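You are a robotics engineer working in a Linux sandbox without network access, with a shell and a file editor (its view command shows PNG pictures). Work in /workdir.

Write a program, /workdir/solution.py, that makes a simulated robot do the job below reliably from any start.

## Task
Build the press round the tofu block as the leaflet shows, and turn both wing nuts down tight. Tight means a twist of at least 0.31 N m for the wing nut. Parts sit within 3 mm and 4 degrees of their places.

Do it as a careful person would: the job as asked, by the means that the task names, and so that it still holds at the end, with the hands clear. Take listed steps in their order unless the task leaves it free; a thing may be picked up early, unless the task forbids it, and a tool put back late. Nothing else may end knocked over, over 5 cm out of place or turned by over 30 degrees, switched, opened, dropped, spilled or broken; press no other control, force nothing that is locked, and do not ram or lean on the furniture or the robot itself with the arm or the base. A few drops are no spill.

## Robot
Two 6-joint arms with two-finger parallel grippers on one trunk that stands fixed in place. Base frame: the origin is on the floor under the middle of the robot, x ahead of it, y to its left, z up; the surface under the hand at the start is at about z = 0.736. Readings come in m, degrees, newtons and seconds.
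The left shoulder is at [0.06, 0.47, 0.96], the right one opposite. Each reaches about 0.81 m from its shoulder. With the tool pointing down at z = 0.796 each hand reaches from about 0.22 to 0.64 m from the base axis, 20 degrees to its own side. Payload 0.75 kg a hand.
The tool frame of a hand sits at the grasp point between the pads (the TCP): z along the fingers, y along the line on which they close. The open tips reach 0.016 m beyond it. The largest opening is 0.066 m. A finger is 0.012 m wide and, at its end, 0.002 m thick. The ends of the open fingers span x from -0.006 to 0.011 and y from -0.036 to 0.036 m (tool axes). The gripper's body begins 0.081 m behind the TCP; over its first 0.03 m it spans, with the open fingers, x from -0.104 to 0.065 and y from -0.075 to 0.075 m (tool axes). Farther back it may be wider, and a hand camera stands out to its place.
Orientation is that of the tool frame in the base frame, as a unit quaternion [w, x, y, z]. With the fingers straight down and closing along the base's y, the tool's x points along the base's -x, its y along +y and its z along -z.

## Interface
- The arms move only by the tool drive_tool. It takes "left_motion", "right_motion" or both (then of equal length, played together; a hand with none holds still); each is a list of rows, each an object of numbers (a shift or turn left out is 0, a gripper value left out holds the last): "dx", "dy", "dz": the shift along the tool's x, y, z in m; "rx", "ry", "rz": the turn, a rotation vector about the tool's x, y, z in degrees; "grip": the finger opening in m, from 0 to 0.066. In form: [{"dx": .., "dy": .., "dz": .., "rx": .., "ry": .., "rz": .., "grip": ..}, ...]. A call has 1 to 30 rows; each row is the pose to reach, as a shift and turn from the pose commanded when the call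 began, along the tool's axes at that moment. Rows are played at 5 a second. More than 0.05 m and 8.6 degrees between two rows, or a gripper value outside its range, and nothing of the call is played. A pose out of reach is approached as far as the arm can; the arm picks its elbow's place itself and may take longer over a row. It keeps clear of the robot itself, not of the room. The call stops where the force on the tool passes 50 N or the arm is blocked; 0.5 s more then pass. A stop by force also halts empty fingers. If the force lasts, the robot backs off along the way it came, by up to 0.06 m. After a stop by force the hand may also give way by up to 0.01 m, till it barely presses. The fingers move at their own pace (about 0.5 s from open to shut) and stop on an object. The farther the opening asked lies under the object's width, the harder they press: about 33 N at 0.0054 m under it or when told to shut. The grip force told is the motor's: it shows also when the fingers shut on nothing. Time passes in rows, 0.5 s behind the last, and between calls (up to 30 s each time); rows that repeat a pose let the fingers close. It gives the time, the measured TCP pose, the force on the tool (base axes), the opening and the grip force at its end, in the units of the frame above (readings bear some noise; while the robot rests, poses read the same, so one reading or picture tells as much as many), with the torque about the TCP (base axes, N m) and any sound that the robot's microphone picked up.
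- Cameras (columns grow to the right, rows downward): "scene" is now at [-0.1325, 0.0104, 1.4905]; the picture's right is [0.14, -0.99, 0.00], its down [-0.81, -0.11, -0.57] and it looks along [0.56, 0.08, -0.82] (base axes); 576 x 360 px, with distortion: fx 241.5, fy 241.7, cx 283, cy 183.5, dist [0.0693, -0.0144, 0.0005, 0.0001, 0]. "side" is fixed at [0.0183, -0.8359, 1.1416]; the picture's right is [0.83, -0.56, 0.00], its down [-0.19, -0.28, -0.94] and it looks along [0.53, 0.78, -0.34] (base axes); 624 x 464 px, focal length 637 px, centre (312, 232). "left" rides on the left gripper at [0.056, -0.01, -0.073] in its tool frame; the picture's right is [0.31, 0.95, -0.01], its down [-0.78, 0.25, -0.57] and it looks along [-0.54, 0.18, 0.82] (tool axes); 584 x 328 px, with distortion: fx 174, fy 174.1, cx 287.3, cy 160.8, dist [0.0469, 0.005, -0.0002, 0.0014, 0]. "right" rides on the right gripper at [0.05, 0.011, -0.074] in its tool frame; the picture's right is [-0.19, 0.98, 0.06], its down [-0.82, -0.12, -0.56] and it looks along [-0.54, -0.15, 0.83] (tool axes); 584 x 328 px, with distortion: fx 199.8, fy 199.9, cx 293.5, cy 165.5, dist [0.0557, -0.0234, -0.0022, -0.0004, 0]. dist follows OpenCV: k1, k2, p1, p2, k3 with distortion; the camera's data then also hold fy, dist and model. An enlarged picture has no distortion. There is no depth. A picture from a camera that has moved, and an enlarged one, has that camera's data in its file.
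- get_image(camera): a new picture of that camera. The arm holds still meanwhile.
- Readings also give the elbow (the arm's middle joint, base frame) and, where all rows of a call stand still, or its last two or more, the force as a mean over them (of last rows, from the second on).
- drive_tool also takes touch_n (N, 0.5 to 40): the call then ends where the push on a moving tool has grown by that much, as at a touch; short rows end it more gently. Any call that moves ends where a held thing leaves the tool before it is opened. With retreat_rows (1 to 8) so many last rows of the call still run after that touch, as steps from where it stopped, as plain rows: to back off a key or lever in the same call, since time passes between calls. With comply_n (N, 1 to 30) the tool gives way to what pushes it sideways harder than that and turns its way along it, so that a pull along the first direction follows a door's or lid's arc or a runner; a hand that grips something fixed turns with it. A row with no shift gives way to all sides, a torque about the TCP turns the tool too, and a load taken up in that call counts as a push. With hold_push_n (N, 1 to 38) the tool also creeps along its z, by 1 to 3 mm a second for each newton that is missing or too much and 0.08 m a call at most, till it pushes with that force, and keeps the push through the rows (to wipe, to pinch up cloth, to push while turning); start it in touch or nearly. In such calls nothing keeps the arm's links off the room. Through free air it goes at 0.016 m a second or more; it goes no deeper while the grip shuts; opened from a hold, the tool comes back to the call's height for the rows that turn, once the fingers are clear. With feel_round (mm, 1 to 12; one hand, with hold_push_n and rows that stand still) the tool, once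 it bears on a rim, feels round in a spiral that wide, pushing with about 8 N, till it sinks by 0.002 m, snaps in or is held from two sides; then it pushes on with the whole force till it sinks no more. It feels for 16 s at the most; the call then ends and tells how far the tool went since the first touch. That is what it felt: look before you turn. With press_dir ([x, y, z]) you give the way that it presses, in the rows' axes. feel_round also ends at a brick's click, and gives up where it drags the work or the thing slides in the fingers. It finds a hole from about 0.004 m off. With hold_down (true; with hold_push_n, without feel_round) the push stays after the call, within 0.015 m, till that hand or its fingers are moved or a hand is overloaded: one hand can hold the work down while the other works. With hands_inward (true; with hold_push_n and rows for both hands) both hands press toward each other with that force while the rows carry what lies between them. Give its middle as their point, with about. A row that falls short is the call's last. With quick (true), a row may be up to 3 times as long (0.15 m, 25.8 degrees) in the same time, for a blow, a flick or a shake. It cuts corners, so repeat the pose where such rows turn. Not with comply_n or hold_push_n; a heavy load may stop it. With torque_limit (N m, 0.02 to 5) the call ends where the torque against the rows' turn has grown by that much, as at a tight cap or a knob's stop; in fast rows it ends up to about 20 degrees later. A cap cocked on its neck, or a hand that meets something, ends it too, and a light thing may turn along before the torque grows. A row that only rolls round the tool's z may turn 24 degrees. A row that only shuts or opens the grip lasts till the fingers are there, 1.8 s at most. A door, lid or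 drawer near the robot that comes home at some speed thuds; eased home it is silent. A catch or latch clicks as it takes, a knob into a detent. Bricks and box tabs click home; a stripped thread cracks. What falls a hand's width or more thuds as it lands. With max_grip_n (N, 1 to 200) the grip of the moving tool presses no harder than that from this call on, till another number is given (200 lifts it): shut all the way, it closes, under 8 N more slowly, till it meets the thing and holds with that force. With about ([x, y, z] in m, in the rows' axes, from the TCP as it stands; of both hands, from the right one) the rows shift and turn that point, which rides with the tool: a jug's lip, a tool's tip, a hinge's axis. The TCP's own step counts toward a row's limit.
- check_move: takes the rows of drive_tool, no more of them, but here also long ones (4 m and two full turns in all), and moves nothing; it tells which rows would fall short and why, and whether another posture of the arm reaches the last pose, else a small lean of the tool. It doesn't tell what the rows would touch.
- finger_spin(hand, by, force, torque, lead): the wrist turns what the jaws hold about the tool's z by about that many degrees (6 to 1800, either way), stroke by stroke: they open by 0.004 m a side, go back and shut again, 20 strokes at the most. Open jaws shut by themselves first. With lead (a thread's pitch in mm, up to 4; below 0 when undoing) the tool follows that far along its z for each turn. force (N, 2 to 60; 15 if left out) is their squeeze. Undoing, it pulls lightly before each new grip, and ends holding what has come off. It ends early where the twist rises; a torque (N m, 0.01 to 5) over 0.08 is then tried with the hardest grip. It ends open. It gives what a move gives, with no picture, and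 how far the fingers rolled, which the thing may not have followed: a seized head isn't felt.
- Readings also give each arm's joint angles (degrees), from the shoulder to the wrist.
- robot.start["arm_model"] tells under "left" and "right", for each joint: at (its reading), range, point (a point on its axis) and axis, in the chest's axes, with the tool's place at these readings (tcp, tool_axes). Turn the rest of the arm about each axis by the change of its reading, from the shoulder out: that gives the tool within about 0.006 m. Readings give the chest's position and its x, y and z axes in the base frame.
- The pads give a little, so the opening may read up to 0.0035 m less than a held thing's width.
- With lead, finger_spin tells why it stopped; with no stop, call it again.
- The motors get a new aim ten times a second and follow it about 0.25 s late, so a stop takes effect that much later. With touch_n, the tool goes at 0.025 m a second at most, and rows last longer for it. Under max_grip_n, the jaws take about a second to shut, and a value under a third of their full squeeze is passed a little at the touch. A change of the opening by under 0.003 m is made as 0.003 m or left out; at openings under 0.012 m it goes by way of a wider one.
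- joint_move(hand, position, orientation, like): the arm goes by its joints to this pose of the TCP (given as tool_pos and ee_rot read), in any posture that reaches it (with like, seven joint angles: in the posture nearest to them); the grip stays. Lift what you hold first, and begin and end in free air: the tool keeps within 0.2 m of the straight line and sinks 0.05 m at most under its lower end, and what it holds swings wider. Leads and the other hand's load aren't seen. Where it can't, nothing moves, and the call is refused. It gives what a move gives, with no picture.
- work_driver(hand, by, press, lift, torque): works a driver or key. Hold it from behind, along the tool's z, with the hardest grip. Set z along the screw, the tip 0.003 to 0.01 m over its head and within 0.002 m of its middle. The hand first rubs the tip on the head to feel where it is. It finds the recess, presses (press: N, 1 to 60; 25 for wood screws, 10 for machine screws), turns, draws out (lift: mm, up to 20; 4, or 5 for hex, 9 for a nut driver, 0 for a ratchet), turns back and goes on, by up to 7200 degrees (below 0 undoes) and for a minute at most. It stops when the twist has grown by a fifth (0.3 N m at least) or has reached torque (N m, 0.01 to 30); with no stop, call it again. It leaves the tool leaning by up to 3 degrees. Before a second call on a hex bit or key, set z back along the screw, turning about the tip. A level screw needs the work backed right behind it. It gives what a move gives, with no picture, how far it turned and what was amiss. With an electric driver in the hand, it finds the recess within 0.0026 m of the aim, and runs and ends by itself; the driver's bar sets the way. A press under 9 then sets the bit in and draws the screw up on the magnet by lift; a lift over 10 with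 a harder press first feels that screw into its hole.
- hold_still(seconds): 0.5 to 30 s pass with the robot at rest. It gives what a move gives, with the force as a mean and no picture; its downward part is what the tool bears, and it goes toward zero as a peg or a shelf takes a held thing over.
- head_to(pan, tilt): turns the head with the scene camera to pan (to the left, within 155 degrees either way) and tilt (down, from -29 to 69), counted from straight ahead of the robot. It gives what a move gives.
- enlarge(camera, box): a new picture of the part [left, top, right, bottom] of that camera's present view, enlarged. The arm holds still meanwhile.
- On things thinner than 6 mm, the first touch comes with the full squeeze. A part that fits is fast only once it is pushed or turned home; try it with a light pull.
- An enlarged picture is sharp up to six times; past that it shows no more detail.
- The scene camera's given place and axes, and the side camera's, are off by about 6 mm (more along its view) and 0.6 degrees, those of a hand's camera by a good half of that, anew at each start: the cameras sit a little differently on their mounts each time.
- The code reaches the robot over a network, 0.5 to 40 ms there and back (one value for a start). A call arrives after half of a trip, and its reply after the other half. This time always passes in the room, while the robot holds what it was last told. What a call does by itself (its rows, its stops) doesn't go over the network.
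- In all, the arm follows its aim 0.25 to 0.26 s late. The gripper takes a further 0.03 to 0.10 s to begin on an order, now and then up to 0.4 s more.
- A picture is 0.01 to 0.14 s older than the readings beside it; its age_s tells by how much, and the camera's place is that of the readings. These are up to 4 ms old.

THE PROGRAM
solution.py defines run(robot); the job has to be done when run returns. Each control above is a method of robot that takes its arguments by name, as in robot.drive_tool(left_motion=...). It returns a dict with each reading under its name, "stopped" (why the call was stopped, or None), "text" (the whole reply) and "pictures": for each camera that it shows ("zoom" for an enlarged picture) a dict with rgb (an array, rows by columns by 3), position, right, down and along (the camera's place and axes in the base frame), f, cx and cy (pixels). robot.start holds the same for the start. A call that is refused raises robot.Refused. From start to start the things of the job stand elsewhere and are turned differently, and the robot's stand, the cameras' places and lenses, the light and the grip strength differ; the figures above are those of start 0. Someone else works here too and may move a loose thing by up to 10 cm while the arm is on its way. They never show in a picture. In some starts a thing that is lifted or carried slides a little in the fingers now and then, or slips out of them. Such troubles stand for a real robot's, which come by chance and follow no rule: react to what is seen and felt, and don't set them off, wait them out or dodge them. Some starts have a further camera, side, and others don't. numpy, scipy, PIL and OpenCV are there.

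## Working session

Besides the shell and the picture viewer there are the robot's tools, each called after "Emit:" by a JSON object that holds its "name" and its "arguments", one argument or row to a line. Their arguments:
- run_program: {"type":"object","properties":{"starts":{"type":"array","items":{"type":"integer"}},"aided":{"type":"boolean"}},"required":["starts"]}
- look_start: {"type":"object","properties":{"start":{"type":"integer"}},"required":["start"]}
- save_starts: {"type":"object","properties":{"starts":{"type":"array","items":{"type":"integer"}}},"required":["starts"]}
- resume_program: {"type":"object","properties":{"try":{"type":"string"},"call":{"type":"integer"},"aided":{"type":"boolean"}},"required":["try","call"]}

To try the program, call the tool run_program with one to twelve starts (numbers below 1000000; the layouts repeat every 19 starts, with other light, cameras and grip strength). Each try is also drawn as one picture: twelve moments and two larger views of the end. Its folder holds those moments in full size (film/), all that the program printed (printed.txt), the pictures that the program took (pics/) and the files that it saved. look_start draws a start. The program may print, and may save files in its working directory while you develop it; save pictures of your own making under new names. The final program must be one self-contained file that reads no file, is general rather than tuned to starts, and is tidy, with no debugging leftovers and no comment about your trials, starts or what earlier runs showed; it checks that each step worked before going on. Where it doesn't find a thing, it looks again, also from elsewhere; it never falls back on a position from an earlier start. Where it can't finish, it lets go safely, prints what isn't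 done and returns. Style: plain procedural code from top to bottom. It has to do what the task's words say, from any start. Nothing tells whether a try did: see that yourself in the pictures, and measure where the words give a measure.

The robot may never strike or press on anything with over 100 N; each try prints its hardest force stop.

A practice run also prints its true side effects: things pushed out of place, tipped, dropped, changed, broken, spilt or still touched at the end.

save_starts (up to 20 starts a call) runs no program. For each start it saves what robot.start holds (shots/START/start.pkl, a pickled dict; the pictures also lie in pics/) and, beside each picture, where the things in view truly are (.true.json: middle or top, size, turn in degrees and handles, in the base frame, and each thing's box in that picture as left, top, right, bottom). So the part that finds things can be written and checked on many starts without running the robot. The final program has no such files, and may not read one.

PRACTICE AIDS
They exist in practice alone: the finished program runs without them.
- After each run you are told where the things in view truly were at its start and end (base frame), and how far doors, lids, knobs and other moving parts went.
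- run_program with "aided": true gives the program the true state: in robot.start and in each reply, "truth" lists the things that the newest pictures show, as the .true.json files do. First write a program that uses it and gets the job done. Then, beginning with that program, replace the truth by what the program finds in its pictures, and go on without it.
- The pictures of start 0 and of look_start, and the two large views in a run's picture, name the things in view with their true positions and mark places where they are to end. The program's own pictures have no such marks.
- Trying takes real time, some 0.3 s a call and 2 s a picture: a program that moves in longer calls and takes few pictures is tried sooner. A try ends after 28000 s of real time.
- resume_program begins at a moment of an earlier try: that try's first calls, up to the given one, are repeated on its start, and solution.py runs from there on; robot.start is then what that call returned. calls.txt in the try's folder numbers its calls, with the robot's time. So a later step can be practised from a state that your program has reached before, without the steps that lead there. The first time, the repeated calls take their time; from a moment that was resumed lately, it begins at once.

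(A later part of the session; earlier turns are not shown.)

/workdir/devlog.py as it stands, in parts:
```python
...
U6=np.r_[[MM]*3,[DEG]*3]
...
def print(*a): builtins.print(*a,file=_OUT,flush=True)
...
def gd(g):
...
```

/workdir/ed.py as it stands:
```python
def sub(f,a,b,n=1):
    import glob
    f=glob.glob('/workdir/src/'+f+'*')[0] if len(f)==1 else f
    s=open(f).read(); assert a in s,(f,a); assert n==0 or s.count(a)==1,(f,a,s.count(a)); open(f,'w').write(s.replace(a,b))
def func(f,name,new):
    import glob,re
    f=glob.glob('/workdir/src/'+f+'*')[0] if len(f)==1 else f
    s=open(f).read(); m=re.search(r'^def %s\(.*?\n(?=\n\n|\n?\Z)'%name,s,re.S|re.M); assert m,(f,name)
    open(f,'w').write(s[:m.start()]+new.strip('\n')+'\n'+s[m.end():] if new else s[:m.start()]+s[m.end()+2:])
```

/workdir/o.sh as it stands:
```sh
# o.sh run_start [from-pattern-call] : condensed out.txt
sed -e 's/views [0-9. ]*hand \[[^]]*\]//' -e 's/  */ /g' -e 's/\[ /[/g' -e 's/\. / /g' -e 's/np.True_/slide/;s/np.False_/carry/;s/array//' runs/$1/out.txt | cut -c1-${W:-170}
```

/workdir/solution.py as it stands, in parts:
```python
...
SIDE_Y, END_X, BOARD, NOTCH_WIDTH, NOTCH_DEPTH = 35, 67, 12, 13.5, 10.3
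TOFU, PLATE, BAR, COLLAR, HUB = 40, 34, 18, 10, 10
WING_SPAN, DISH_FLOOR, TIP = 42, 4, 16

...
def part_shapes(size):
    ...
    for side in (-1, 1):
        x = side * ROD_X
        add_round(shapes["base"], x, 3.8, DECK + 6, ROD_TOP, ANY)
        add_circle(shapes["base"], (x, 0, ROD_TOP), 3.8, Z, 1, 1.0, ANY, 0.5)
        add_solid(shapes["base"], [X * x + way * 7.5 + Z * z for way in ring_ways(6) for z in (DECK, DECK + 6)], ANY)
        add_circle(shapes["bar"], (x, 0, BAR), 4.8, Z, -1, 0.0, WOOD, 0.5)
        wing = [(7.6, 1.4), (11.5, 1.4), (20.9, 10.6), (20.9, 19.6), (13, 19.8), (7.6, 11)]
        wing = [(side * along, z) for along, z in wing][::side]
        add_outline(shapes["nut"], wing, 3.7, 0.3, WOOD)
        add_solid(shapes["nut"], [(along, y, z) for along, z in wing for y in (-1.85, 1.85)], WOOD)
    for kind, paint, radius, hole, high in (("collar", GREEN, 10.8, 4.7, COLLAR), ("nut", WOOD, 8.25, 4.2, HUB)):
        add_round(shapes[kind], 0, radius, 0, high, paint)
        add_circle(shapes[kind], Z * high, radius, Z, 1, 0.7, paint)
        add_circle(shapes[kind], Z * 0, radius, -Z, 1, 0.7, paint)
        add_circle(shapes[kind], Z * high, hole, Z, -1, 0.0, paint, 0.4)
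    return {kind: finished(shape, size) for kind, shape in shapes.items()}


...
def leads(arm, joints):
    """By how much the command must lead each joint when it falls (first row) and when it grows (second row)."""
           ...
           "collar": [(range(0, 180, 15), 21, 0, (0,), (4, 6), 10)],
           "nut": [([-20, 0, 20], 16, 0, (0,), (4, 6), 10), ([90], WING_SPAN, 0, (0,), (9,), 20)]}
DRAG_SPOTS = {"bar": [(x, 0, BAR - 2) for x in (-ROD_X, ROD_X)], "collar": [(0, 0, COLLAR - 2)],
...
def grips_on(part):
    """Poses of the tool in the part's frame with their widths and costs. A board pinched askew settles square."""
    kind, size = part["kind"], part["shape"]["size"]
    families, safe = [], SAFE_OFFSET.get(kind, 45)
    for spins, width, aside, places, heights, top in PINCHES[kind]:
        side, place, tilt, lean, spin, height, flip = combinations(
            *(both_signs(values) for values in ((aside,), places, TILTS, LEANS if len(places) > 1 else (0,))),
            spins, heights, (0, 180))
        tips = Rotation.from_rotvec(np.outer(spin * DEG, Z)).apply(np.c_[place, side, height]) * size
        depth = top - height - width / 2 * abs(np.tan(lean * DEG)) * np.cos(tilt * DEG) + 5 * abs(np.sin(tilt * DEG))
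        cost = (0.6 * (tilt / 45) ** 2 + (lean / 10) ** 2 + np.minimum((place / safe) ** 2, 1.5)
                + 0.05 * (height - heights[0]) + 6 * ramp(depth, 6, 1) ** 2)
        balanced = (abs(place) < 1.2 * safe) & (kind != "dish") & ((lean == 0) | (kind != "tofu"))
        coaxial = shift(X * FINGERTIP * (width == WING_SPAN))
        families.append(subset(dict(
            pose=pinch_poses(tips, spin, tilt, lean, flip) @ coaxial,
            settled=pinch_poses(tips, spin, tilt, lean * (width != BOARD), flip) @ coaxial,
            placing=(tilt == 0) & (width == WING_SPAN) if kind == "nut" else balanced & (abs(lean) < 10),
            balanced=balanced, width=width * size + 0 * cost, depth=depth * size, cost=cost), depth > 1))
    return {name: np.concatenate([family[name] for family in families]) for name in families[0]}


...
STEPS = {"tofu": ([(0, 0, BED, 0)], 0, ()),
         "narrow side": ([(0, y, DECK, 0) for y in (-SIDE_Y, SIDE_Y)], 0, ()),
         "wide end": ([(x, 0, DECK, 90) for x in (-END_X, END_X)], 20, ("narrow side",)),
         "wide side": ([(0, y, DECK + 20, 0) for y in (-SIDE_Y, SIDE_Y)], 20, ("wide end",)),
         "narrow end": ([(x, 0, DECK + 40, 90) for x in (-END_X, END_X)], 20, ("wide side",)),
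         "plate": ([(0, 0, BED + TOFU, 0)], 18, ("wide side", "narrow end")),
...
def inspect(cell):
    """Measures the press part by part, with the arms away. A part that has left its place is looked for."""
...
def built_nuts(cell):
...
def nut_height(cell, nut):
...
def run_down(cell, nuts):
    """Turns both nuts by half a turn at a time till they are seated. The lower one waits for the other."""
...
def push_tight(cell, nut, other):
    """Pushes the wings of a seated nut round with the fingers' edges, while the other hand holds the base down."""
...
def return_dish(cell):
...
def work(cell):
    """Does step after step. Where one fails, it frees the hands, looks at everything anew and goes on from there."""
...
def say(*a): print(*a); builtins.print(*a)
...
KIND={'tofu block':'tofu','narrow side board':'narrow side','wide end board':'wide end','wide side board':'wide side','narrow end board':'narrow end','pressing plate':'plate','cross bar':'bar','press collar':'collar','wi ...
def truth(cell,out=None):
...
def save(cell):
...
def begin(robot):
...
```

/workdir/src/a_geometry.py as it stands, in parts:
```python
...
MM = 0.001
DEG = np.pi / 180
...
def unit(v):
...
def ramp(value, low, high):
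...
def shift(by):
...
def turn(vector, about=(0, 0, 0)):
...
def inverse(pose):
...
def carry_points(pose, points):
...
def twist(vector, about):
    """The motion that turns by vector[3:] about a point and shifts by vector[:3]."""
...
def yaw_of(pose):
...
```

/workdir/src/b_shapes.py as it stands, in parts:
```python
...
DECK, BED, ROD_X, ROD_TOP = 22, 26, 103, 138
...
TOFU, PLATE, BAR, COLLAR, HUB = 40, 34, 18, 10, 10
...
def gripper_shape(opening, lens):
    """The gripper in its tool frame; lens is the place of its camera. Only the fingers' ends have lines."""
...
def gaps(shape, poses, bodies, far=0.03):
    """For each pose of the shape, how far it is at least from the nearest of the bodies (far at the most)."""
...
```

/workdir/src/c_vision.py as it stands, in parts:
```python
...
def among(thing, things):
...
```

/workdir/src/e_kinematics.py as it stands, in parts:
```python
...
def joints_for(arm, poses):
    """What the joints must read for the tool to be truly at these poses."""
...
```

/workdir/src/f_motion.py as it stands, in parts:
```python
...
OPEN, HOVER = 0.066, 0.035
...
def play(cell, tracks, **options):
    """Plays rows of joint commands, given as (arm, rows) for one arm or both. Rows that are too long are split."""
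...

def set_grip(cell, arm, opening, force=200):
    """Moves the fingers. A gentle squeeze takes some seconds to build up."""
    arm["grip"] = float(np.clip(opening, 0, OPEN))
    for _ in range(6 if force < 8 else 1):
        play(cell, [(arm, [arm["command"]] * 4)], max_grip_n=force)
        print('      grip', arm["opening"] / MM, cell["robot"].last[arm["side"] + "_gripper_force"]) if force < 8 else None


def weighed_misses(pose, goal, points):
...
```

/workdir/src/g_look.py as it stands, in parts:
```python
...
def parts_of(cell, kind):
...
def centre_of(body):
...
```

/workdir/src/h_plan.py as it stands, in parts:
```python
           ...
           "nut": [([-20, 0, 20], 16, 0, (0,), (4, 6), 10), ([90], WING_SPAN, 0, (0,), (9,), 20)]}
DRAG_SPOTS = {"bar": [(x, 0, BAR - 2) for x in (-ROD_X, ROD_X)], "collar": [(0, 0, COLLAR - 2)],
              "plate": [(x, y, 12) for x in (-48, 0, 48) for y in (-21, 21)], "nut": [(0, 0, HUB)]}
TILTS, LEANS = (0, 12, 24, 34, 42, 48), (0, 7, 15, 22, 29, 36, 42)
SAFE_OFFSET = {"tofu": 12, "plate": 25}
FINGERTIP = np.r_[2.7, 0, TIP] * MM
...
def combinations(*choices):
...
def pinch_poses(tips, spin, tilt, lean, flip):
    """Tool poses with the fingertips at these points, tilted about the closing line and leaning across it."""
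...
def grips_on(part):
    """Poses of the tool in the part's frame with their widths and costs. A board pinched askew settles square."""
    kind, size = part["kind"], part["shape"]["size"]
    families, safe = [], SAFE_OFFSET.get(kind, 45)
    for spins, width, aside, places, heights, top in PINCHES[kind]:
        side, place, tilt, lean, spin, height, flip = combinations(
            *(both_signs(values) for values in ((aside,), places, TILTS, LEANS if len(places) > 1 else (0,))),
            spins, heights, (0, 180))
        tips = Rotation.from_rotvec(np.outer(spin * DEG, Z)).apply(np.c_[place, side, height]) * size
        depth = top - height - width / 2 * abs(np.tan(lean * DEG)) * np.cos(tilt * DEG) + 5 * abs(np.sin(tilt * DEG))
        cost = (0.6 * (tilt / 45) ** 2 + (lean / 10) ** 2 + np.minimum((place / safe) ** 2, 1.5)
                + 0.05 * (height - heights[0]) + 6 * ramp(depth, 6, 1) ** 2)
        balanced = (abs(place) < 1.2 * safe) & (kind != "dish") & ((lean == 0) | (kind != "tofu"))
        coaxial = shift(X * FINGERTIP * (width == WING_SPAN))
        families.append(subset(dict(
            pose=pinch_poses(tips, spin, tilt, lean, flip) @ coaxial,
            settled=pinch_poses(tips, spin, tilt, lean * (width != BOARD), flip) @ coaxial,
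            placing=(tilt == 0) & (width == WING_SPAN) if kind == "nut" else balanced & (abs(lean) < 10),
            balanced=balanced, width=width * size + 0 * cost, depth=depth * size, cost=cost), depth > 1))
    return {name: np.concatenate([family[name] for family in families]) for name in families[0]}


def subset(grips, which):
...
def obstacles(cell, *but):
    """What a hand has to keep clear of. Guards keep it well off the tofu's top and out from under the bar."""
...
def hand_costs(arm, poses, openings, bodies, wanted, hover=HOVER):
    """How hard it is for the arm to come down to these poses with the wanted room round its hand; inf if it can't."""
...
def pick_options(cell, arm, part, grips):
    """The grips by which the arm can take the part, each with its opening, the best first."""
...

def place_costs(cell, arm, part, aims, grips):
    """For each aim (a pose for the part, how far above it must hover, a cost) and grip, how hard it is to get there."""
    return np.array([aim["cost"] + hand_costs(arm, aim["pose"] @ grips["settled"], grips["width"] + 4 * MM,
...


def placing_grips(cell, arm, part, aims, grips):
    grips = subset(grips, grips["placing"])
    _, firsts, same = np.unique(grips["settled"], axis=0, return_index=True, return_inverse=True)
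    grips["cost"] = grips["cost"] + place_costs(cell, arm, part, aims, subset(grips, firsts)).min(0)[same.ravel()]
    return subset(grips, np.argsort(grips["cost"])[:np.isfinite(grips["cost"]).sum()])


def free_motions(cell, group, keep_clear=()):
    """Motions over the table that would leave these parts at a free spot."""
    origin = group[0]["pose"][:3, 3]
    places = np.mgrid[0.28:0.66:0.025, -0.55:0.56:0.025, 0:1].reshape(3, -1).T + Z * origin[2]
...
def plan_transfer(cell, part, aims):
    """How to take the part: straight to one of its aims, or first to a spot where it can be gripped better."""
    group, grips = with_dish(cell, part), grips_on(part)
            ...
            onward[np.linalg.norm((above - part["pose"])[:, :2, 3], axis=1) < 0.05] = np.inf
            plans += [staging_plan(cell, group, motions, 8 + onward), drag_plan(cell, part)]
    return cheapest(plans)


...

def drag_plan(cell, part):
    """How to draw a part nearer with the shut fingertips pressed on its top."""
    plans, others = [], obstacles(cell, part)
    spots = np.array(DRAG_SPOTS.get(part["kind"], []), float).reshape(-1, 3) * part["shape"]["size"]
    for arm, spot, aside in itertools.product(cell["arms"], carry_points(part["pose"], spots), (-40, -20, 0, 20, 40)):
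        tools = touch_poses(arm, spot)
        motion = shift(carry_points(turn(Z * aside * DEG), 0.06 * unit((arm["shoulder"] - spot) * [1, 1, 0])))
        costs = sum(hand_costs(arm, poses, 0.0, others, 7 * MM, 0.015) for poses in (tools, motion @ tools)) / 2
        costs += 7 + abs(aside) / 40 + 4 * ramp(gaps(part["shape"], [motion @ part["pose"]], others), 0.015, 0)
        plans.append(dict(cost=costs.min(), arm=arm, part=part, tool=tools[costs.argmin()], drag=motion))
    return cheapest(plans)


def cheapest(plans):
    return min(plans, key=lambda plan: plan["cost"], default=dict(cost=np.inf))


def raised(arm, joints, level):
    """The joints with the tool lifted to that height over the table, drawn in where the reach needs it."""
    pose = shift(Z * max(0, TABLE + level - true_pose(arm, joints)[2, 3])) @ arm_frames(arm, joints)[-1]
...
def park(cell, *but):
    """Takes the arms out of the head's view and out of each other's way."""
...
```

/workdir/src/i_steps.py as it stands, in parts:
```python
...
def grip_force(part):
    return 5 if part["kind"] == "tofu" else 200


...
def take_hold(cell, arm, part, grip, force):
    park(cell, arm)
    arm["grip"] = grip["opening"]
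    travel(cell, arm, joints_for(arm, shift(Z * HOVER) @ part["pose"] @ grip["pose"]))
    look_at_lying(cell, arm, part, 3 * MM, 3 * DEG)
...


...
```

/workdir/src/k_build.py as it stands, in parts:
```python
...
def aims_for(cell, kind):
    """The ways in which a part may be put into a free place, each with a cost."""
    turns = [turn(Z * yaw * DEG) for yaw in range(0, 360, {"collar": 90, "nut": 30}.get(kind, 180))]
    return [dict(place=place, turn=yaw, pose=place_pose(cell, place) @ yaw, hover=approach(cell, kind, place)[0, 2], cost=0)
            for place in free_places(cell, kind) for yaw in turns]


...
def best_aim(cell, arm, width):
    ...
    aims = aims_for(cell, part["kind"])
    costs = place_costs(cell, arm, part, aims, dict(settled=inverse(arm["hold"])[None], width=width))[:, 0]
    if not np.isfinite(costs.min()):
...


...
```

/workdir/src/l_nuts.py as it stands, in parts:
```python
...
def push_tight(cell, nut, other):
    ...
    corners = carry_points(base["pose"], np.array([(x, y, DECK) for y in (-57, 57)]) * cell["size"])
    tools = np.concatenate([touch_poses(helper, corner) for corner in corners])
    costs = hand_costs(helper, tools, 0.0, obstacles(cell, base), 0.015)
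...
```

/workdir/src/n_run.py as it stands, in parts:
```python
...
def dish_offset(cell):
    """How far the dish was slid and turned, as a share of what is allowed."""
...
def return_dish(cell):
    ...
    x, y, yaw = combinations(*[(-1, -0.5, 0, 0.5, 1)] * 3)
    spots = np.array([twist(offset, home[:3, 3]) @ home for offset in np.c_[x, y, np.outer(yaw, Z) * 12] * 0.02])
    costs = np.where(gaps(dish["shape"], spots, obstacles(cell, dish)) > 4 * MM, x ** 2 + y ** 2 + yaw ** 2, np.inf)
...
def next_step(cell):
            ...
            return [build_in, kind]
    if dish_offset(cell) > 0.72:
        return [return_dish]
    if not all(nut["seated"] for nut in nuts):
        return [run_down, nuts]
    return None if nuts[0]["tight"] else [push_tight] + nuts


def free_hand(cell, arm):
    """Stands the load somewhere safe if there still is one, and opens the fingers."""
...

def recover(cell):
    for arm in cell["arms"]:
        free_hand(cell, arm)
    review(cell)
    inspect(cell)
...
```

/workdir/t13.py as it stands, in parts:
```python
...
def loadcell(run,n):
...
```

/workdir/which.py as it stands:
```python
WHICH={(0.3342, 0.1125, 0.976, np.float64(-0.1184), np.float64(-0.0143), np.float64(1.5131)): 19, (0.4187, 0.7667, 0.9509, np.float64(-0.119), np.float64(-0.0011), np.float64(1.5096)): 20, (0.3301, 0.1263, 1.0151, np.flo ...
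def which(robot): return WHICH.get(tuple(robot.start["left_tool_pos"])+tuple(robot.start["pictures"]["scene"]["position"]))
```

```bash
cd /workdir; cat > /tmp/a.py <<'E'
from t13 import *
c=loadcell('runs/025_start27',418); arm=c['arms'][1]
part=[p for p in parts_of(c,'narrow end') if not among(p,c['built'])][0]
aims=aims_for(c,'narrow end'); print([a['place'] for a in aims], c['size'])
plan=plan_transfer(c,part,aims); g=plan['grip']; print(gd(g),plan['cost'])
for d in ([0]*6,[.3,.6,1.4,-.3,-1.2,.5],[0,0,0,0,-1.2,0],[0,0,0,0,1.2,0],[0,0,0,0,0,.5],[0,0,0,-.3,0,0],[0,0,1.4,0,0,0]):
    hold=twist(np.array(d)*U6,Z*.012)@inverse(g['settled'])
    for a in aims:
        P=a['pose']@inverse(hold); sh=gripper_shape(g['width']+4*MM,arm['mount'][:3,3])
        print(d,(joints_for(arm,P)/DEG).round(),(joints_for(arm,shift(Z*a['hover'])@P)/DEG).round(),[(b.get('kind','g'),round(gaps(sh,[P],[b])[0]/MM,1)) for b in obstacles(c,part) if gaps(sh,[P],[b])[0]<.004])
E
PYTHONPATH=$PYTHONPATH:/workdir python /tmp/a.py | sed 's/np.float64//g;s/  */ /g' | head -30
```

```text
[(67, 0, 62, 90), (67, 0, 62, 90)] 0.0009984726567299164
at [-10. 0. 11.] tilt 24 lean -0 w12 o38 1.6212291613124254
[0, 0, 0, 0, 0, 0] [ 52. 75. 12. 19. 107. 61.] [ 52. 72. 12. 20. 111. 62.] [('wide side', (1.8)), ('g', (3.0))]
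[0, 0, 0, 0, 0, 0] [ 70. 48. 65. -27. 61. -94.] [ 70. 45. 63. -26. 66. -97.] [('wide side', (3.4)), ('g', (1.2)), ('g', (3.0))]
[0.3, 0.6, 1.4, -0.3, -1.2, 0.5] [ 52. 75. 12. 20. 108. 60.] [ 52. 72. 12. 21. 111. 61.] [('wide side', (1.8))]
[0.3, 0.6, 1.4, -0.3, -1.2, 0.5] [ 70. 48. 66. -28. 60. -93.] [ 70. 45. 64. -27. 65. -96.] [('wide side', (3.3)), ('g', (-1.0))]
[0, 0, 0, 0, -1.2, 0] [ 52. 75. 12. 20. 108. 61.] [ 52. 72. 12. 21. 111. 62.] [('wide side', (1.5)), ('g', (2.9))]
[0, 0, 0, 0, -1.2, 0] [ 70. 48. 65. -28. 61. -93.] [ 70. 45. 64. -27. 65. -95.] [('wide side', (3.1)), ('g', (-2.0)), ('g', (2.9))]
[0, 0, 0, 0, 1.2, 0] [ 52. 75. 12. 18. 107. 61.] [ 52. 72. 12. 19. 110. 62.] [('wide side', (2.1)), ('g', (3.0))]
[0, 0, 0, 0, 1.2, 0] [ 69. 48. 64. -25. 62. -95.] [ 69. 45. 62. -24. 66. -98.] [('wide side', (3.8)), ('g', (3.0))]
[0, 0, 0, 0, 0, 0.5] [ 52. 75. 12. 19. 107. 60.] [ 52. 72. 12. 20. 111. 61.] [('wide side', (1.8)), ('g', (2.9))]
[0, 0, 0, 0, 0, 0.5] [ 70. 48. 65. -27. 61. -95.] [ 70. 45. 63. -26. 66. -97.] [('wide side', (3.4)), ('g', (1.3)), ('g', (3.0))]
[0, 0, 0, -0.3, 0, 0] [ 52. 75. 12. 19. 108. 61.] [ 52. 72. 12. 20. 111. 62.] [('wide side', (1.8)), ('g', (3.0))]
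[0, 0, 0, -0.3, 0, 0] [ 70. 48. 65. -27. 61. -94.] [ 70. 45. 63. -26. 65. -97.] [('wide side', (3.4)), ('g', (1.2)), ('g', (2.9))]
[0, 0, 1.4, 0, 0, 0] [ 52. 75. 12. 19. 107. 61.] [ 52. 72. 12. 20. 111. 62.] [('wide side', (2.3))]
[0, 0, 1.4, 0, 0, 0] [ 70. 48. 65. -27. 61. -94.] [ 70. 45. 63. -26. 66. -97.] [('wide side', (3.9)), ('g', (1.7))]
```

```bash
cd /workdir; cat > /tmp/e.py <<'E'
from ed import *
sub('h','''DRAG_SPOTS = {"bar": [(x, 0, BAR - 2) for x in (-ROD_X, ROD_X)], "collar": [(0, 0, COLLAR - 2)],
              "plate": [(x, y, 12) for x in (-48, 0, 48) for y in (-21, 21)], "nut": [(0, 0, HUB)]}
''','')
func('h','touch_poses','''
def touch_poses(arm, spot, beyond=0):
    """Tool poses, reaching out from the shoulder, in which the shut fingers lie on that spot and so many mm beyond."""
    bearing = np.arctan2(*(spot - arm["shoulder"])[1::-1]) / DEG
    spin, tilt, flip = combinations(bearing + np.r_[-25, 0, 25], (10, 18, 25, 32, 39, 45, 52, 58), (0, 180))
    poses = pinch_poses(spot, spin, -tilt, 0 * tilt, flip) @ shift(Z * beyond * MM)
    poses[:, :3, 3] += poses[:, :3, 0] * np.where(poses[:, 2:3, 0] > 0, 5 + 0.37 * beyond, -5 - 0.2 * beyond) * MM
    return poses
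''')
func('h','drag_plan','''
def drag_plan(cell, part):
    """How to draw a part nearer, with the shut fingers laid over a far edge of its top."""
    plans, others, shape = [], obstacles(cell, part), part["shape"]
    normals = unit(shape["face1"] + shape["face2"]) @ part["pose"][:3, :3].T
    edges = carry_points(part["pose"], shape["core"]) + shape["radius"][:, None] * normals
    for arm in cell["arms"]:
        inward = unit((arm["shoulder"] - centre_of(part)) * [1, 1, 0])
        facing = normals @ (Z - inward) * (shape["trust"] == 1)
        spots = edges[facing > facing.max() - 0.1]
        for spot, aside in itertools.product(spots[3:-3:len(spots) // 14 + 1], (-30, 0, 30)):
            tools = touch_poses(arm, spot, 8)
            motion = shift(carry_points(turn(Z * aside * DEG), 0.06 * inward))
            costs = (hand_costs(arm, shift(Z * 6 * MM) @ tools, 0.0, others + [part], 4 * MM, 0.01)
                     + hand_costs(arm, motion @ tools, 0.0, others, 7 * MM, 0.015)) / 2
            costs += 7 + abs(aside) / 40 + 4 * ramp(gaps(shape, [motion @ part["pose"]], others), 0.015, 0)
            plans.append(dict(cost=costs.min(), arm=arm, part=part, tool=tools[costs.argmin()], drag=motion))
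    return cheapest(plans)
''')
func('h','place_costs','''
def place_costs(cell, arm, part, aims, tools, widths):
    """For each aim (a pose for the part, and how far above it must hover) and grip, how hard it is to get there."""
    return np.array([hand_costs(arm, aim["pose"] @ tools, widths + 4 * MM, obstacles(cell, part), 5 * MM, aim["hover"])
                     for aim in aims])
''')
func('h','placing_grips','''
def placing_grips(cell, arm, part, aims, grips):
    """The grips by which the arm can put the part in, the best first. It may swing a little between the fingers."""
    grips = subset(grips, grips["placing"])
    tools, firsts, same = np.unique(grips["settled"], axis=0, return_index=True, return_inverse=True)
    costs = [place_costs(cell, arm, part, aims, tools @ turn(Y * swing * DEG, FINGERTIP), grips["width"][firsts]).min(0)
             for swing in (0, -3, 3)]
    grips["cost"] = grips["cost"] + (costs[0] + np.isinf(costs[1:]).sum(0))[same.ravel()]
    return subset(grips, np.argsort(grips["cost"])[:np.isfinite(grips["cost"]).sum()])
''')
sub('k','dict(settled=inverse(arm["hold"])[None], width=width))','inverse(arm["hold"])[None], width)')
sub('k','[0, 2], cost=0)','[0, 2])')
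sub('h','''    return {name: np.concatenate([family[name] for family in families]) for name in families[0]}
''','''    grips = {name: np.concatenate([family[name] for family in families]) for name in families[0]}
    for failed in part.get("failed grips", ()):
        grips["cost"] += 0.6 * (abs(grips["pose"] - failed).max((1, 2)) < 0.05)
    return grips
''')
sub('i','''    park(cell, arm)
    arm["grip"] = grip["opening"]
''','''    park(cell, arm)
    arm["grip"], cell["last grips"] = grip["opening"], [(part, grip["pose"])]
''')
sub('n','''def recover(cell):
''','''def recover(cell):
    for part, pose in cell.pop("last grips", ()):
        part.setdefault("failed grips", []).append(pose)
''')
sub('n','np.c_[x, y, np.outer(yaw, Z) * 12]','np.c_[x, y, 0 * x, np.outer(yaw, Z) * 12]')
sub('n','''    if dish_offset(cell) > 0.72:
        return [return_dish]
    if not all(nut["seated"] for nut in nuts):
        return [run_down, nuts]
    return None if nuts[0]["tight"] else [push_tight] + nuts
''','''    if not all(nut["seated"] for nut in nuts):
        return [run_down, nuts]
    if not nuts[0]["tight"]:
        return [push_tight] + nuts
    return [return_dish] if dish_offset(cell) > 0.72 else None
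''')
sub('i','return 5 if','return 9 if')
func('f','set_grip','''
def set_grip(cell, arm, opening, force=200):
    """Moves the fingers. A gentle squeeze is built up slowly, which takes some seconds."""
    arm["grip"] = float(np.clip(opening, 0, OPEN))
    for limit in [5] * 4 * (force < 10) + [force] * (3 if force < 10 else 1):
        play(cell, [(arm, [arm["command"]] * 4)], max_grip_n=limit)
        print('      grip', arm["opening"] / MM, cell["robot"].last[arm["side"] + "_gripper_force"]) if force < 10 else None
''')
E
PYTHONPATH=$PYTHONPATH:/workdir python /tmp/e.py; W=200 ./o.sh 026_start25 | grep -B3 -A3 "missed the tofu" | head; cat > /tmp/a.py <<'E'
from t13 import *
for run,kind in (('026_start20','bar'),('026_start23','plate'),('026_start26','bar'),('026_start24','nut'),('026_start20','collar')):
    n=int(sorted(glob.glob(f'runs/{run}/cell*.pkl'))[1][-7:-4]); c=loadcell('runs/'+run,n)
    p=max(parts_of(c,kind),key=lambda p:p['pose'][0,3]); t=time.time(); d=drag_plan(c,p); T=inverse(p['pose'])@d['tool']
    print(run,kind,d['cost'],d['arm']['side'],carry_points(T,FINGERTIP)/MM,T[:3,2],d['drag'][:3,3]/MM,time.time()-t)
c=loadcell('runs/025_start27',418)
part=[p for p in parts_of(c,'narrow end') if not among(p,c['built'])][0]
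plan=plan_transfer(c,part,aims_for(c,'narrow end')); print(gd(plan['grip']),plan['cost'],'spot' in plan)
E
PYTHONPATH=$PYTHONPATH:/workdir python /tmp/a.py | head -30
```

```text
026_start20 bar 11.2189024813315 left [120.   -23.85  20.5 ] [-0.47 -0.63 -0.62] [-33.12  50.03   0.  ] 0.538353681564331
026_start23 plate 11.107063750108056 right [-20.56 -20.22  36.71] [ 0.53 -0.66 -0.53] [-57.46 -17.29   0.  ] 0.7029962539672852
026_start26 bar 11.105887416583958 left [115.96 -24.05  17.15] [-0.3  -0.55 -0.78] [-55.69  22.33   0.  ] 0.8984787464141846
026_start24 nut 7.144134378632665 right [ 20.78 -12.13  20.02] [ 0.05 -0.79 -0.62] [-59.29  -9.2    0.  ] 0.3568685054779053
026_start20 collar 7.069340939751232 left [ -1.62 -20.39  10.84] [-0.34 -0.71 -0.62] [-58.45  13.54   0.  ] 0.3304140567779541
at [10.  0. 11.] tilt -34 lean 7 w12 o38 1.9105541410936158 False
```

```bash
cd /workdir; cat > /tmp/e.py <<'E'
from ed import *
func('h','drag_plan','''
def drag_plan(cell, part):
    """How to draw a part nearer without tipping it, with the shut fingers laid over a far edge of its top."""
    plans, others, shape = [], obstacles(cell, part), part["shape"]
    normals = unit(shape["face1"] + shape["face2"]) @ part["pose"][:3, :3].T
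    edges = carry_points(part["pose"], shape["core"]) + shape["radius"][:, None] * normals
    feet = edges[edges[:, 2] < edges[:, 2].min() + MM]
    for arm in cell["arms"]:
        inward = unit((arm["shoulder"] - centre_of(part)) * [1, 1, 0])
        steadiness = ((feet @ inward).max() - edges @ inward) / (edges[:, 2] - feet[0, 2] + 2 * MM)
        merits = normals @ (Z - inward) * (shape["trust"] == 1) * ramp(steadiness, 0.3, 1.1)
        spots = edges[merits >= 0.93 * merits.max()]
        for spot, aside in itertools.product(spots[len(spots) // 28::len(spots) // 14 + 1], (-30, 0, 30)):
            tools = touch_poses(arm, spot, 9)
            motion = shift(carry_points(turn(Z * aside * DEG), 0.06 * inward))
            costs = (hand_costs(arm, shift(Z * 6 * MM) @ tools, 0.0, others + [part], 4 * MM, 0.01)
                     + hand_costs(arm, motion @ tools, 0.0, others, 7 * MM, 0.015)) / 2
            costs += 9 + 3 * tools[:, 2, 2] + 0.3 * tools[:, 2, 0] + abs(aside) / 40
            costs += 4 * ramp(gaps(shape, [motion @ part["pose"]], others), 0.015, 0)
            plans.append(dict(cost=costs.min(), arm=arm, part=part, tool=tools[costs.argmin()], drag=motion))
    return cheapest(plans)
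''')
E
PYTHONPATH=$PYTHONPATH:/workdir python /tmp/e.py;PYTHONPATH=$PYTHONPATH:/workdir python /tmp/a.py | head -30;  W=200 ./o.sh 026_start25 | grep -v -E "sink|centre|grip " | grep -B5 -A3 "Trouble"
```

```text
026_start20 bar 11.215064617819376 left [118.95 -25.77  17.6 ] [-0.15 -0.69 -0.71] [-33.12  50.03   0.  ] 0.5186910629272461
026_start23 plate 11.005127557176786 right [-27.69 -22.83  32.63] [ 0.14 -0.61 -0.78] [-57.46 -17.29   0.  ] 0.7195117473602295
026_start26 bar 10.518988553003611 left [115.4  -24.73  14.32] [-0.04 -0.53 -0.85] [-55.69  22.33   0.  ] 0.8326911926269531
026_start24 nut inf left [-28.96   1.48  12.04] [-0.17  0.05 -0.98] [-10.78  59.02   0.  ] 0.45395612716674805
026_start20 collar 6.775936606604568 left [-10.94 -19.75   9.  ] [-0.32 -0.63 -0.71] [-58.45  13.54   0.  ] 0.5511062145233154
at [10.  0. 11.] tilt -34 lean 7 w12 o38 1.9105541410936158 False
PLAN collar 0.4 left at [0 0 6.] tilt -30 lean -16 w21 o47 
 [291] look collar m 0.97/197 moved [0.4 -0.3 0 0 0 0 ]
 pick miss [-0.8 0.4 1.1 -0.3 -0.3 -0 ] opening 20.7 of 20.878239975029306
 [302] look collar m 0.60/192 moved [1.4 -0.1 -0.2 0.2 -0.3 0.1]
 [302] look collar m 0.61/191 moved [1.4 -0.2 -0.3 0.9 -0 -0.3]
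Trouble: the collar is not seen in the fingers.
 [307] look collar m 0.58/190 moved [1.3 -0.5 -0.3 1 -0.2 -0.1]
 [307] look collar m 0.57/190 moved [1.2 -0.7 -0.9 6.2 1.6 -2.5]
 opened 36.6
 review dish 0.73 [0 0 0.]
PLAN collar 0.4 left at [0 0 6.] tilt -30 lean -16 w21 o47 
 [326] look collar m 0.00/199 moved [-0 -0 0 0 0 -0.]
 [326] look collar m 0.00/199 moved [-0.1 -0.2 0 0 0 -0 ]
Trouble: the collar is not where it was.
 review collar 0.00 [0 0 0.] LOST dish 0.74 [0 0 0.]
 search collar [('0.99', ([579., 452., 736.])), ('0.99', array([579., 452., 736.]))]
PLAN collar 0.4 left at [0 0 6.] tilt -30 lean -16 w21 o47 
```

```bash
cd /workdir; python m.py 026_start25 3 520 'look302_*'; cat > /tmp/b.py <<'E'
from t13 import *
run='026_start24'; n=int(sorted(glob.glob(f'runs/{run}/cell*.pkl'))[1][-7:-4]); c=loadcell('runs/'+run,n)
p=max(parts_of(c,'nut'),key=lambda p:p['pose'][0,3]); P=p['pose']; print(P[:3,3],yaw_of(P)/DEG)
for y in range(0,180,20):
    p['pose']=P@turn(Z*y*DEG); d=drag_plan(c,p); T=inverse(p['pose'])@d['tool']; print(y,d['cost'],d['arm']['side'],carry_points(T,FINGERTIP)/MM,T[:3,2])
E
PYTHONPATH=$PYTHONPATH:/workdir python /tmp/b.py | head -30
```

```text
[ 0.77 -0.36  0.74] 121.68513646297848
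0 inf left [-28.96   1.48  12.04] [-0.17  0.05 -0.98]
20 inf left [-27.71   4.    12.04] [-0.14  0.1  -0.98]
40 inf left [-8.62 13.93  2.22] [-0.1   0.14 -0.98]
60 inf left [-3.08 16.08  2.22] [-0.04  0.17 -0.98]
80 inf left [ 2.1  16.25  2.22] [ 0.02  0.17 -0.98]
100 inf left [ 7.76 14.43  2.22] [ 0.08  0.16 -0.98]
120 inf left [12.39 10.71  2.22] [ 0.13  0.12 -0.98]
140 inf left [15.12  6.31  2.22] [ 0.16  0.07 -0.98]
160 inf left [29.28 -0.41 12.04] [ 0.17  0.01 -0.98]
```

View /tmp/m.png

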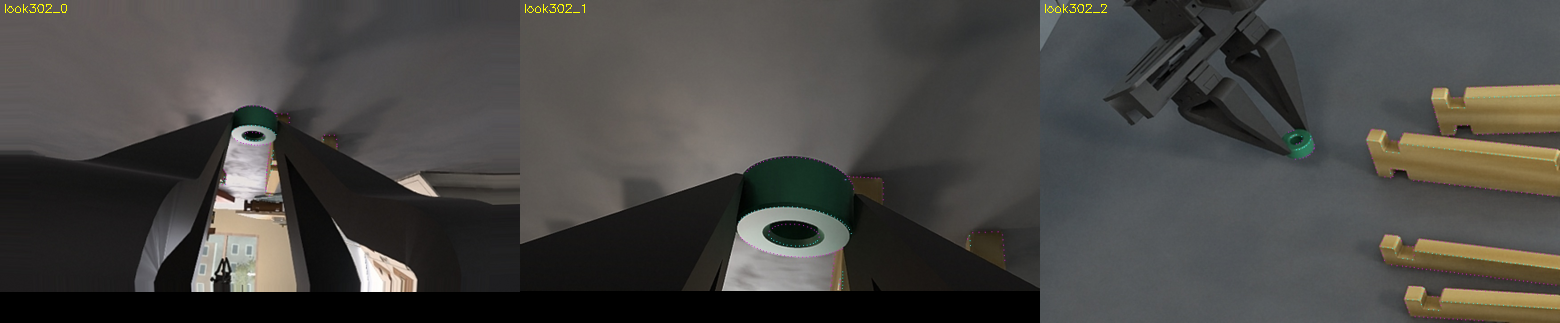

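```bash
cd /workdir; grep -h "PLAN nut" runs/02[456]_start{24,21,5,2,27,8}/out.txt 2>/dev/null | cut -c1-120 | head -20; cat > /tmp/b.py <<'E'
from t13 import *
run='026_start24'; n=int(sorted(glob.glob(f'runs/{run}/cell*.pkl'))[-3][-7:-4]); c=loadcell('runs/'+run,n)
c['parts']=[p for p in c['parts'] if 'side' not in p['kind'] and 'end' not in p['kind']]
p=max(parts_of(c,'nut'),key=lambda p:p['pose'][0,3]); P=p['pose']; print(P[:3,3],yaw_of(P)/DEG,len(c['built']))
for dx in (0,.01,.02):
  r=[]
  for y in range(0,180,30):
    p['pose']=shift(X*dx)@P@turn(Z*y*DEG); o=pick_options(c,c['arms'][1],p,grips_on(p)); r.append(o['cost'][0] if len(o['cost']) else np.inf)
  print(dx,np.array(r))
E
PYTHONPATH=$PYTHONPATH:/workdir python /tmp/b.py | head -30; grep -l "wing nut" /dev/null; python - <<'E'
import glob,pickle,numpy as np
for r in sorted(glob.glob('/workdir/runs/02[3-6]_*')):
    f=open(r+'/log.pkl','rb'); best=0
    while True:
        try: n,k,x=pickle.load(f)
        except EOFError: break
        for t in x.get('truth',[]) or []:
            if t['name'] in('wing nut','press collar'):
                d=np.hypot(t['centre'][0]-.06,abs(t['centre'][1])-.47)
                if d>best: best=d; w=(t['name'],t['centre'],x['n'])
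    if best>.70: print(r[-12:],round(best,3),w)
E
```

```text
PLAN nut 0.0 right at [-0. -3.  9.] tilt 0 lean 0 w42 o66 
PLAN nut 5.1 right at [0. 2. 7.] tilt -0 lean -48 w42 o66 (np.False_, array([-285.8,  435.3,    0. ,    0. ,    0. ,   6
PLAN nut 0.1 left at [0. 3. 9.] tilt 0 lean 0 w42 o66 
PLAN nut 0.0 right at [-0. -3.  9.] tilt 0 lean 0 w42 o66 
PLAN nut 6.0 right at [-0. -2. 11.] tilt -0 lean -42 w42 o66 (np.False_, array([-285.9,  435.5,    0. ,    0. ,    0. , 
PLAN nut 1.0 left at [0. 3. 9.] tilt 0 lean 0 w42 o66 
PLAN nut 0.0 right at [0. 3. 9.] tilt 0 lean 0 w40 o66 
PLAN nut 7.2 right DRAG 
PLAN nut 10.6 right DRAG 
PLAN nut 5.1 right at [0. 0. 6.] tilt -32 lean -11 w15 o41 (np.False_, array([-224.2,  460.5,    0. ,    0. ,    0. ,   
PLAN nut 5.0 right at [0. 0. 6.] tilt -32 lean -11 w15 o41 (np.False_, array([-232.9,  462.1,    0. ,    0. ,    0. ,   
PLAN nut 0.2 left at [-0. -3.  9.] tilt 0 lean 0 w40 o66 
PLAN nut 0.0 right at [0. 3. 9.] tilt 0 lean 0 w40 o66 
PLAN nut 5.4 right at [0. 0. 6.] tilt -40 lean -13 w15 o41 (np.False_, array([-261.9,  432.2,    0. ,    0. ,    0. ,   
PLAN nut 0.2 left at [-0. -3.  9.] tilt 0 lean 0 w40 o66 
PLAN nut 0.0 right at [-0. -3.  9.] tilt 0 lean 0 w43 o66 
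PLAN nut 4.8 right at [-0. -2. 11.] tilt -0 lean -48 w43 o66 (np.False_, array([-270.2,  443.1,    0. ,    0. ,    0. , 
PLAN nut 0.1 left at [0. 3. 9.] tilt 0 lean 0 w43 o66 
PLAN nut 0.0 right at [0. 3. 9.] tilt 0 lean 0 w40 o66 
PLAN nut 4.9 right at [0. 0. 6.] tilt -40 lean -13 w15 o41 (np.False_, array([-271.1,  431.6,    0. ,    0. ,    0. ,   
[ 0.77 -0.36  0.74] 121.80987409794682 5
0 [0.86 0.81 0.82 0.96  inf 0.83]
0.01 [ inf 1.37 1.28 1.25  inf 1.03]
0.02 [ inf  inf 1.86 1.89  inf 1.66]
s/023_start2 0.705 ('wing nut', [0.754, -0.347, 0.743], 944)
s/023_start5 0.711 ('wing nut', [0.763, -0.367, 0.748], 0)
s/024_start2 0.769 ('wing nut', [0.822, -0.364, 0.743], 556)
s/024_start5 0.711 ('wing nut', [0.764, -0.367, 0.748], 540)
/025_start21 0.716 ('wing nut', [0.766, -0.351, 0.743], 879)
/025_start24 0.711 ('wing nut', [0.763, -0.367, 0.748], 0)
/026_start21 0.704 ('wing nut', [0.753, -0.348, 0.743], 0)
/026_start24 0.711 ('wing nut', [0.764, -0.367, 0.748], 455)
```

```bash
cd /workdir; cat > /tmp/e.py <<'E'
from ed import *
sub('h','''([90], WING_SPAN, 0, (0,), (9,), 20)]}''','''([90], WING_SPAN, 0, (0,), (9,), 20),
                   ([0], WING, 0, (15, 17), (11,), 19)]}''')
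sub('h','lean * (width != BOARD)','lean * (width not in (BOARD, WING))')
sub('b','WING_SPAN, DISH_FLOOR, TIP = 42, 4, 16','WING_SPAN, WING, DISH_FLOOR, TIP = 42, 3.7, 4, 16')
sub('b','wing, 3.7, 0.3','wing, WING, 0.3')
sub('b','(-1.85, 1.85)','(-WING / 2, WING / 2)')
E
PYTHONPATH=$PYTHONPATH:/workdir python /tmp/e.py; PYTHONPATH=$PYTHONPATH:/workdir python /tmp/b.py | head; cat > /tmp/n.py <<'E'
T0=time.time(); _next_step=next_step
def next_step(cell):
    if time.time()-T0>2400: raise RuntimeError("dev time")
    return _next_step(cell)
def run(robot):
    import traceback
    global straighten
    for k in ('narrow side','wide end','wide side','narrow end'): del STEPS[k]
    STEPS['plate']=(STEPS['plate'][0],0,()); straighten=inspect
    for k in ('narrow side board','wide end board','wide side board','narrow end board'): del KIND[k]
    cell=None
    try: cell=begin(robot); work(cell); inspect(cell); save(cell); truth(cell,say)
    except Exception as e: print(traceback.format_exc()); say('EXC',repr(e)[:200])
    say('built',cell and len(cell['built']),'next',cell and _next_step(cell) and _next_step(cell)[0].__name__,'real %.0f'%(time.time()-T0),'troubles',open('out.txt').read().count('Trouble'))
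E
python build.py /tmp/n.py && python lint.py solution.py; cat > /tmp/b.py <<'E'
from t13 import *
import sim
run='026_start24'; n=int(sorted(glob.glob(f'runs/{run}/cell*.pkl'))[-1][-7:-4]); c=loadcell('runs/'+run,n)
G=return_dish.__globals__; G['review']=lambda c:None; G['stage']=lambda c,p:None; G['gd']=gd; G['U6']=U6
return_dish(c)
class R:
    Refused=KeyError; last=dict(time=0,left_contact_force=0,right_contact_force=0)
c['robot']=R
def play(cell,tracks,**o):
    for a,cm in tracks: a['command']=np.array(cm[-1]); a['joints']=a['command']-leads(a,a['command']).mean(0); a['opening']=a['grip'] or .042; a['twist']=0
    if 'torque_limit' in o and min(nut_height(c,n) for n in built_nuts(c))<-.001: 
        for a in c['arms']: a['opening']=.01
G['play']=play
def look(cell,arm,t,*a): t['match']=1; return True
G['look']=look
try: run_down(c,built_nuts(c))
except Failed as e: print(e)
push_tight(c,*built_nuts(c))
E
PYTHONPATH=$PYTHONPATH:/workdir python /tmp/b.py 2>&1 | grep -v -E "centre|sink|NUT" | cut -c1-150 | tail -12
```

```text
[ 0.77 -0.36  0.74] 121.80987409794682 5
0 [0.86 0.81 0.57 0.66 3.47 0.83]
0.01 [9.6  1.37 0.95 0.79 5.68 1.03]
0.02 [14.19  3.18  0.89  1.16  9.42  1.66]
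UNDEFINED STATE in begin
unused local run {'straighten'}
shadows run {'straighten'}
  STROKE t0 -2.60 -2.73
  STROKE t0 -3.23 -3.36
  STROKE t0 -3.85 -3.98
  STROKE t0 -4.48 -4.61
  STROKE t0 -5.10 -5.23
  STROKE t0 -5.73 -5.86
  STROKE t0 -6.35 -6.48
  STROKE t0 -6.98 -7.11
  STROKE t0 -7.60 -7.73
a nut does not run down
   pressing [-1.16  2.17 -9.7   0.87  0.24  0.18] 0
   WIND right fr 0.00 op 24.3 0.7:0.00 1.7:0.00 2.7:0.00 3.7:0.00 4.7:0.00 5.7:0.00 6.7:0.00 7.7:0.00 8.7:0.00 9.7:0.00 10.7:0.00 11.7:0.00 12.7:0.00 
```

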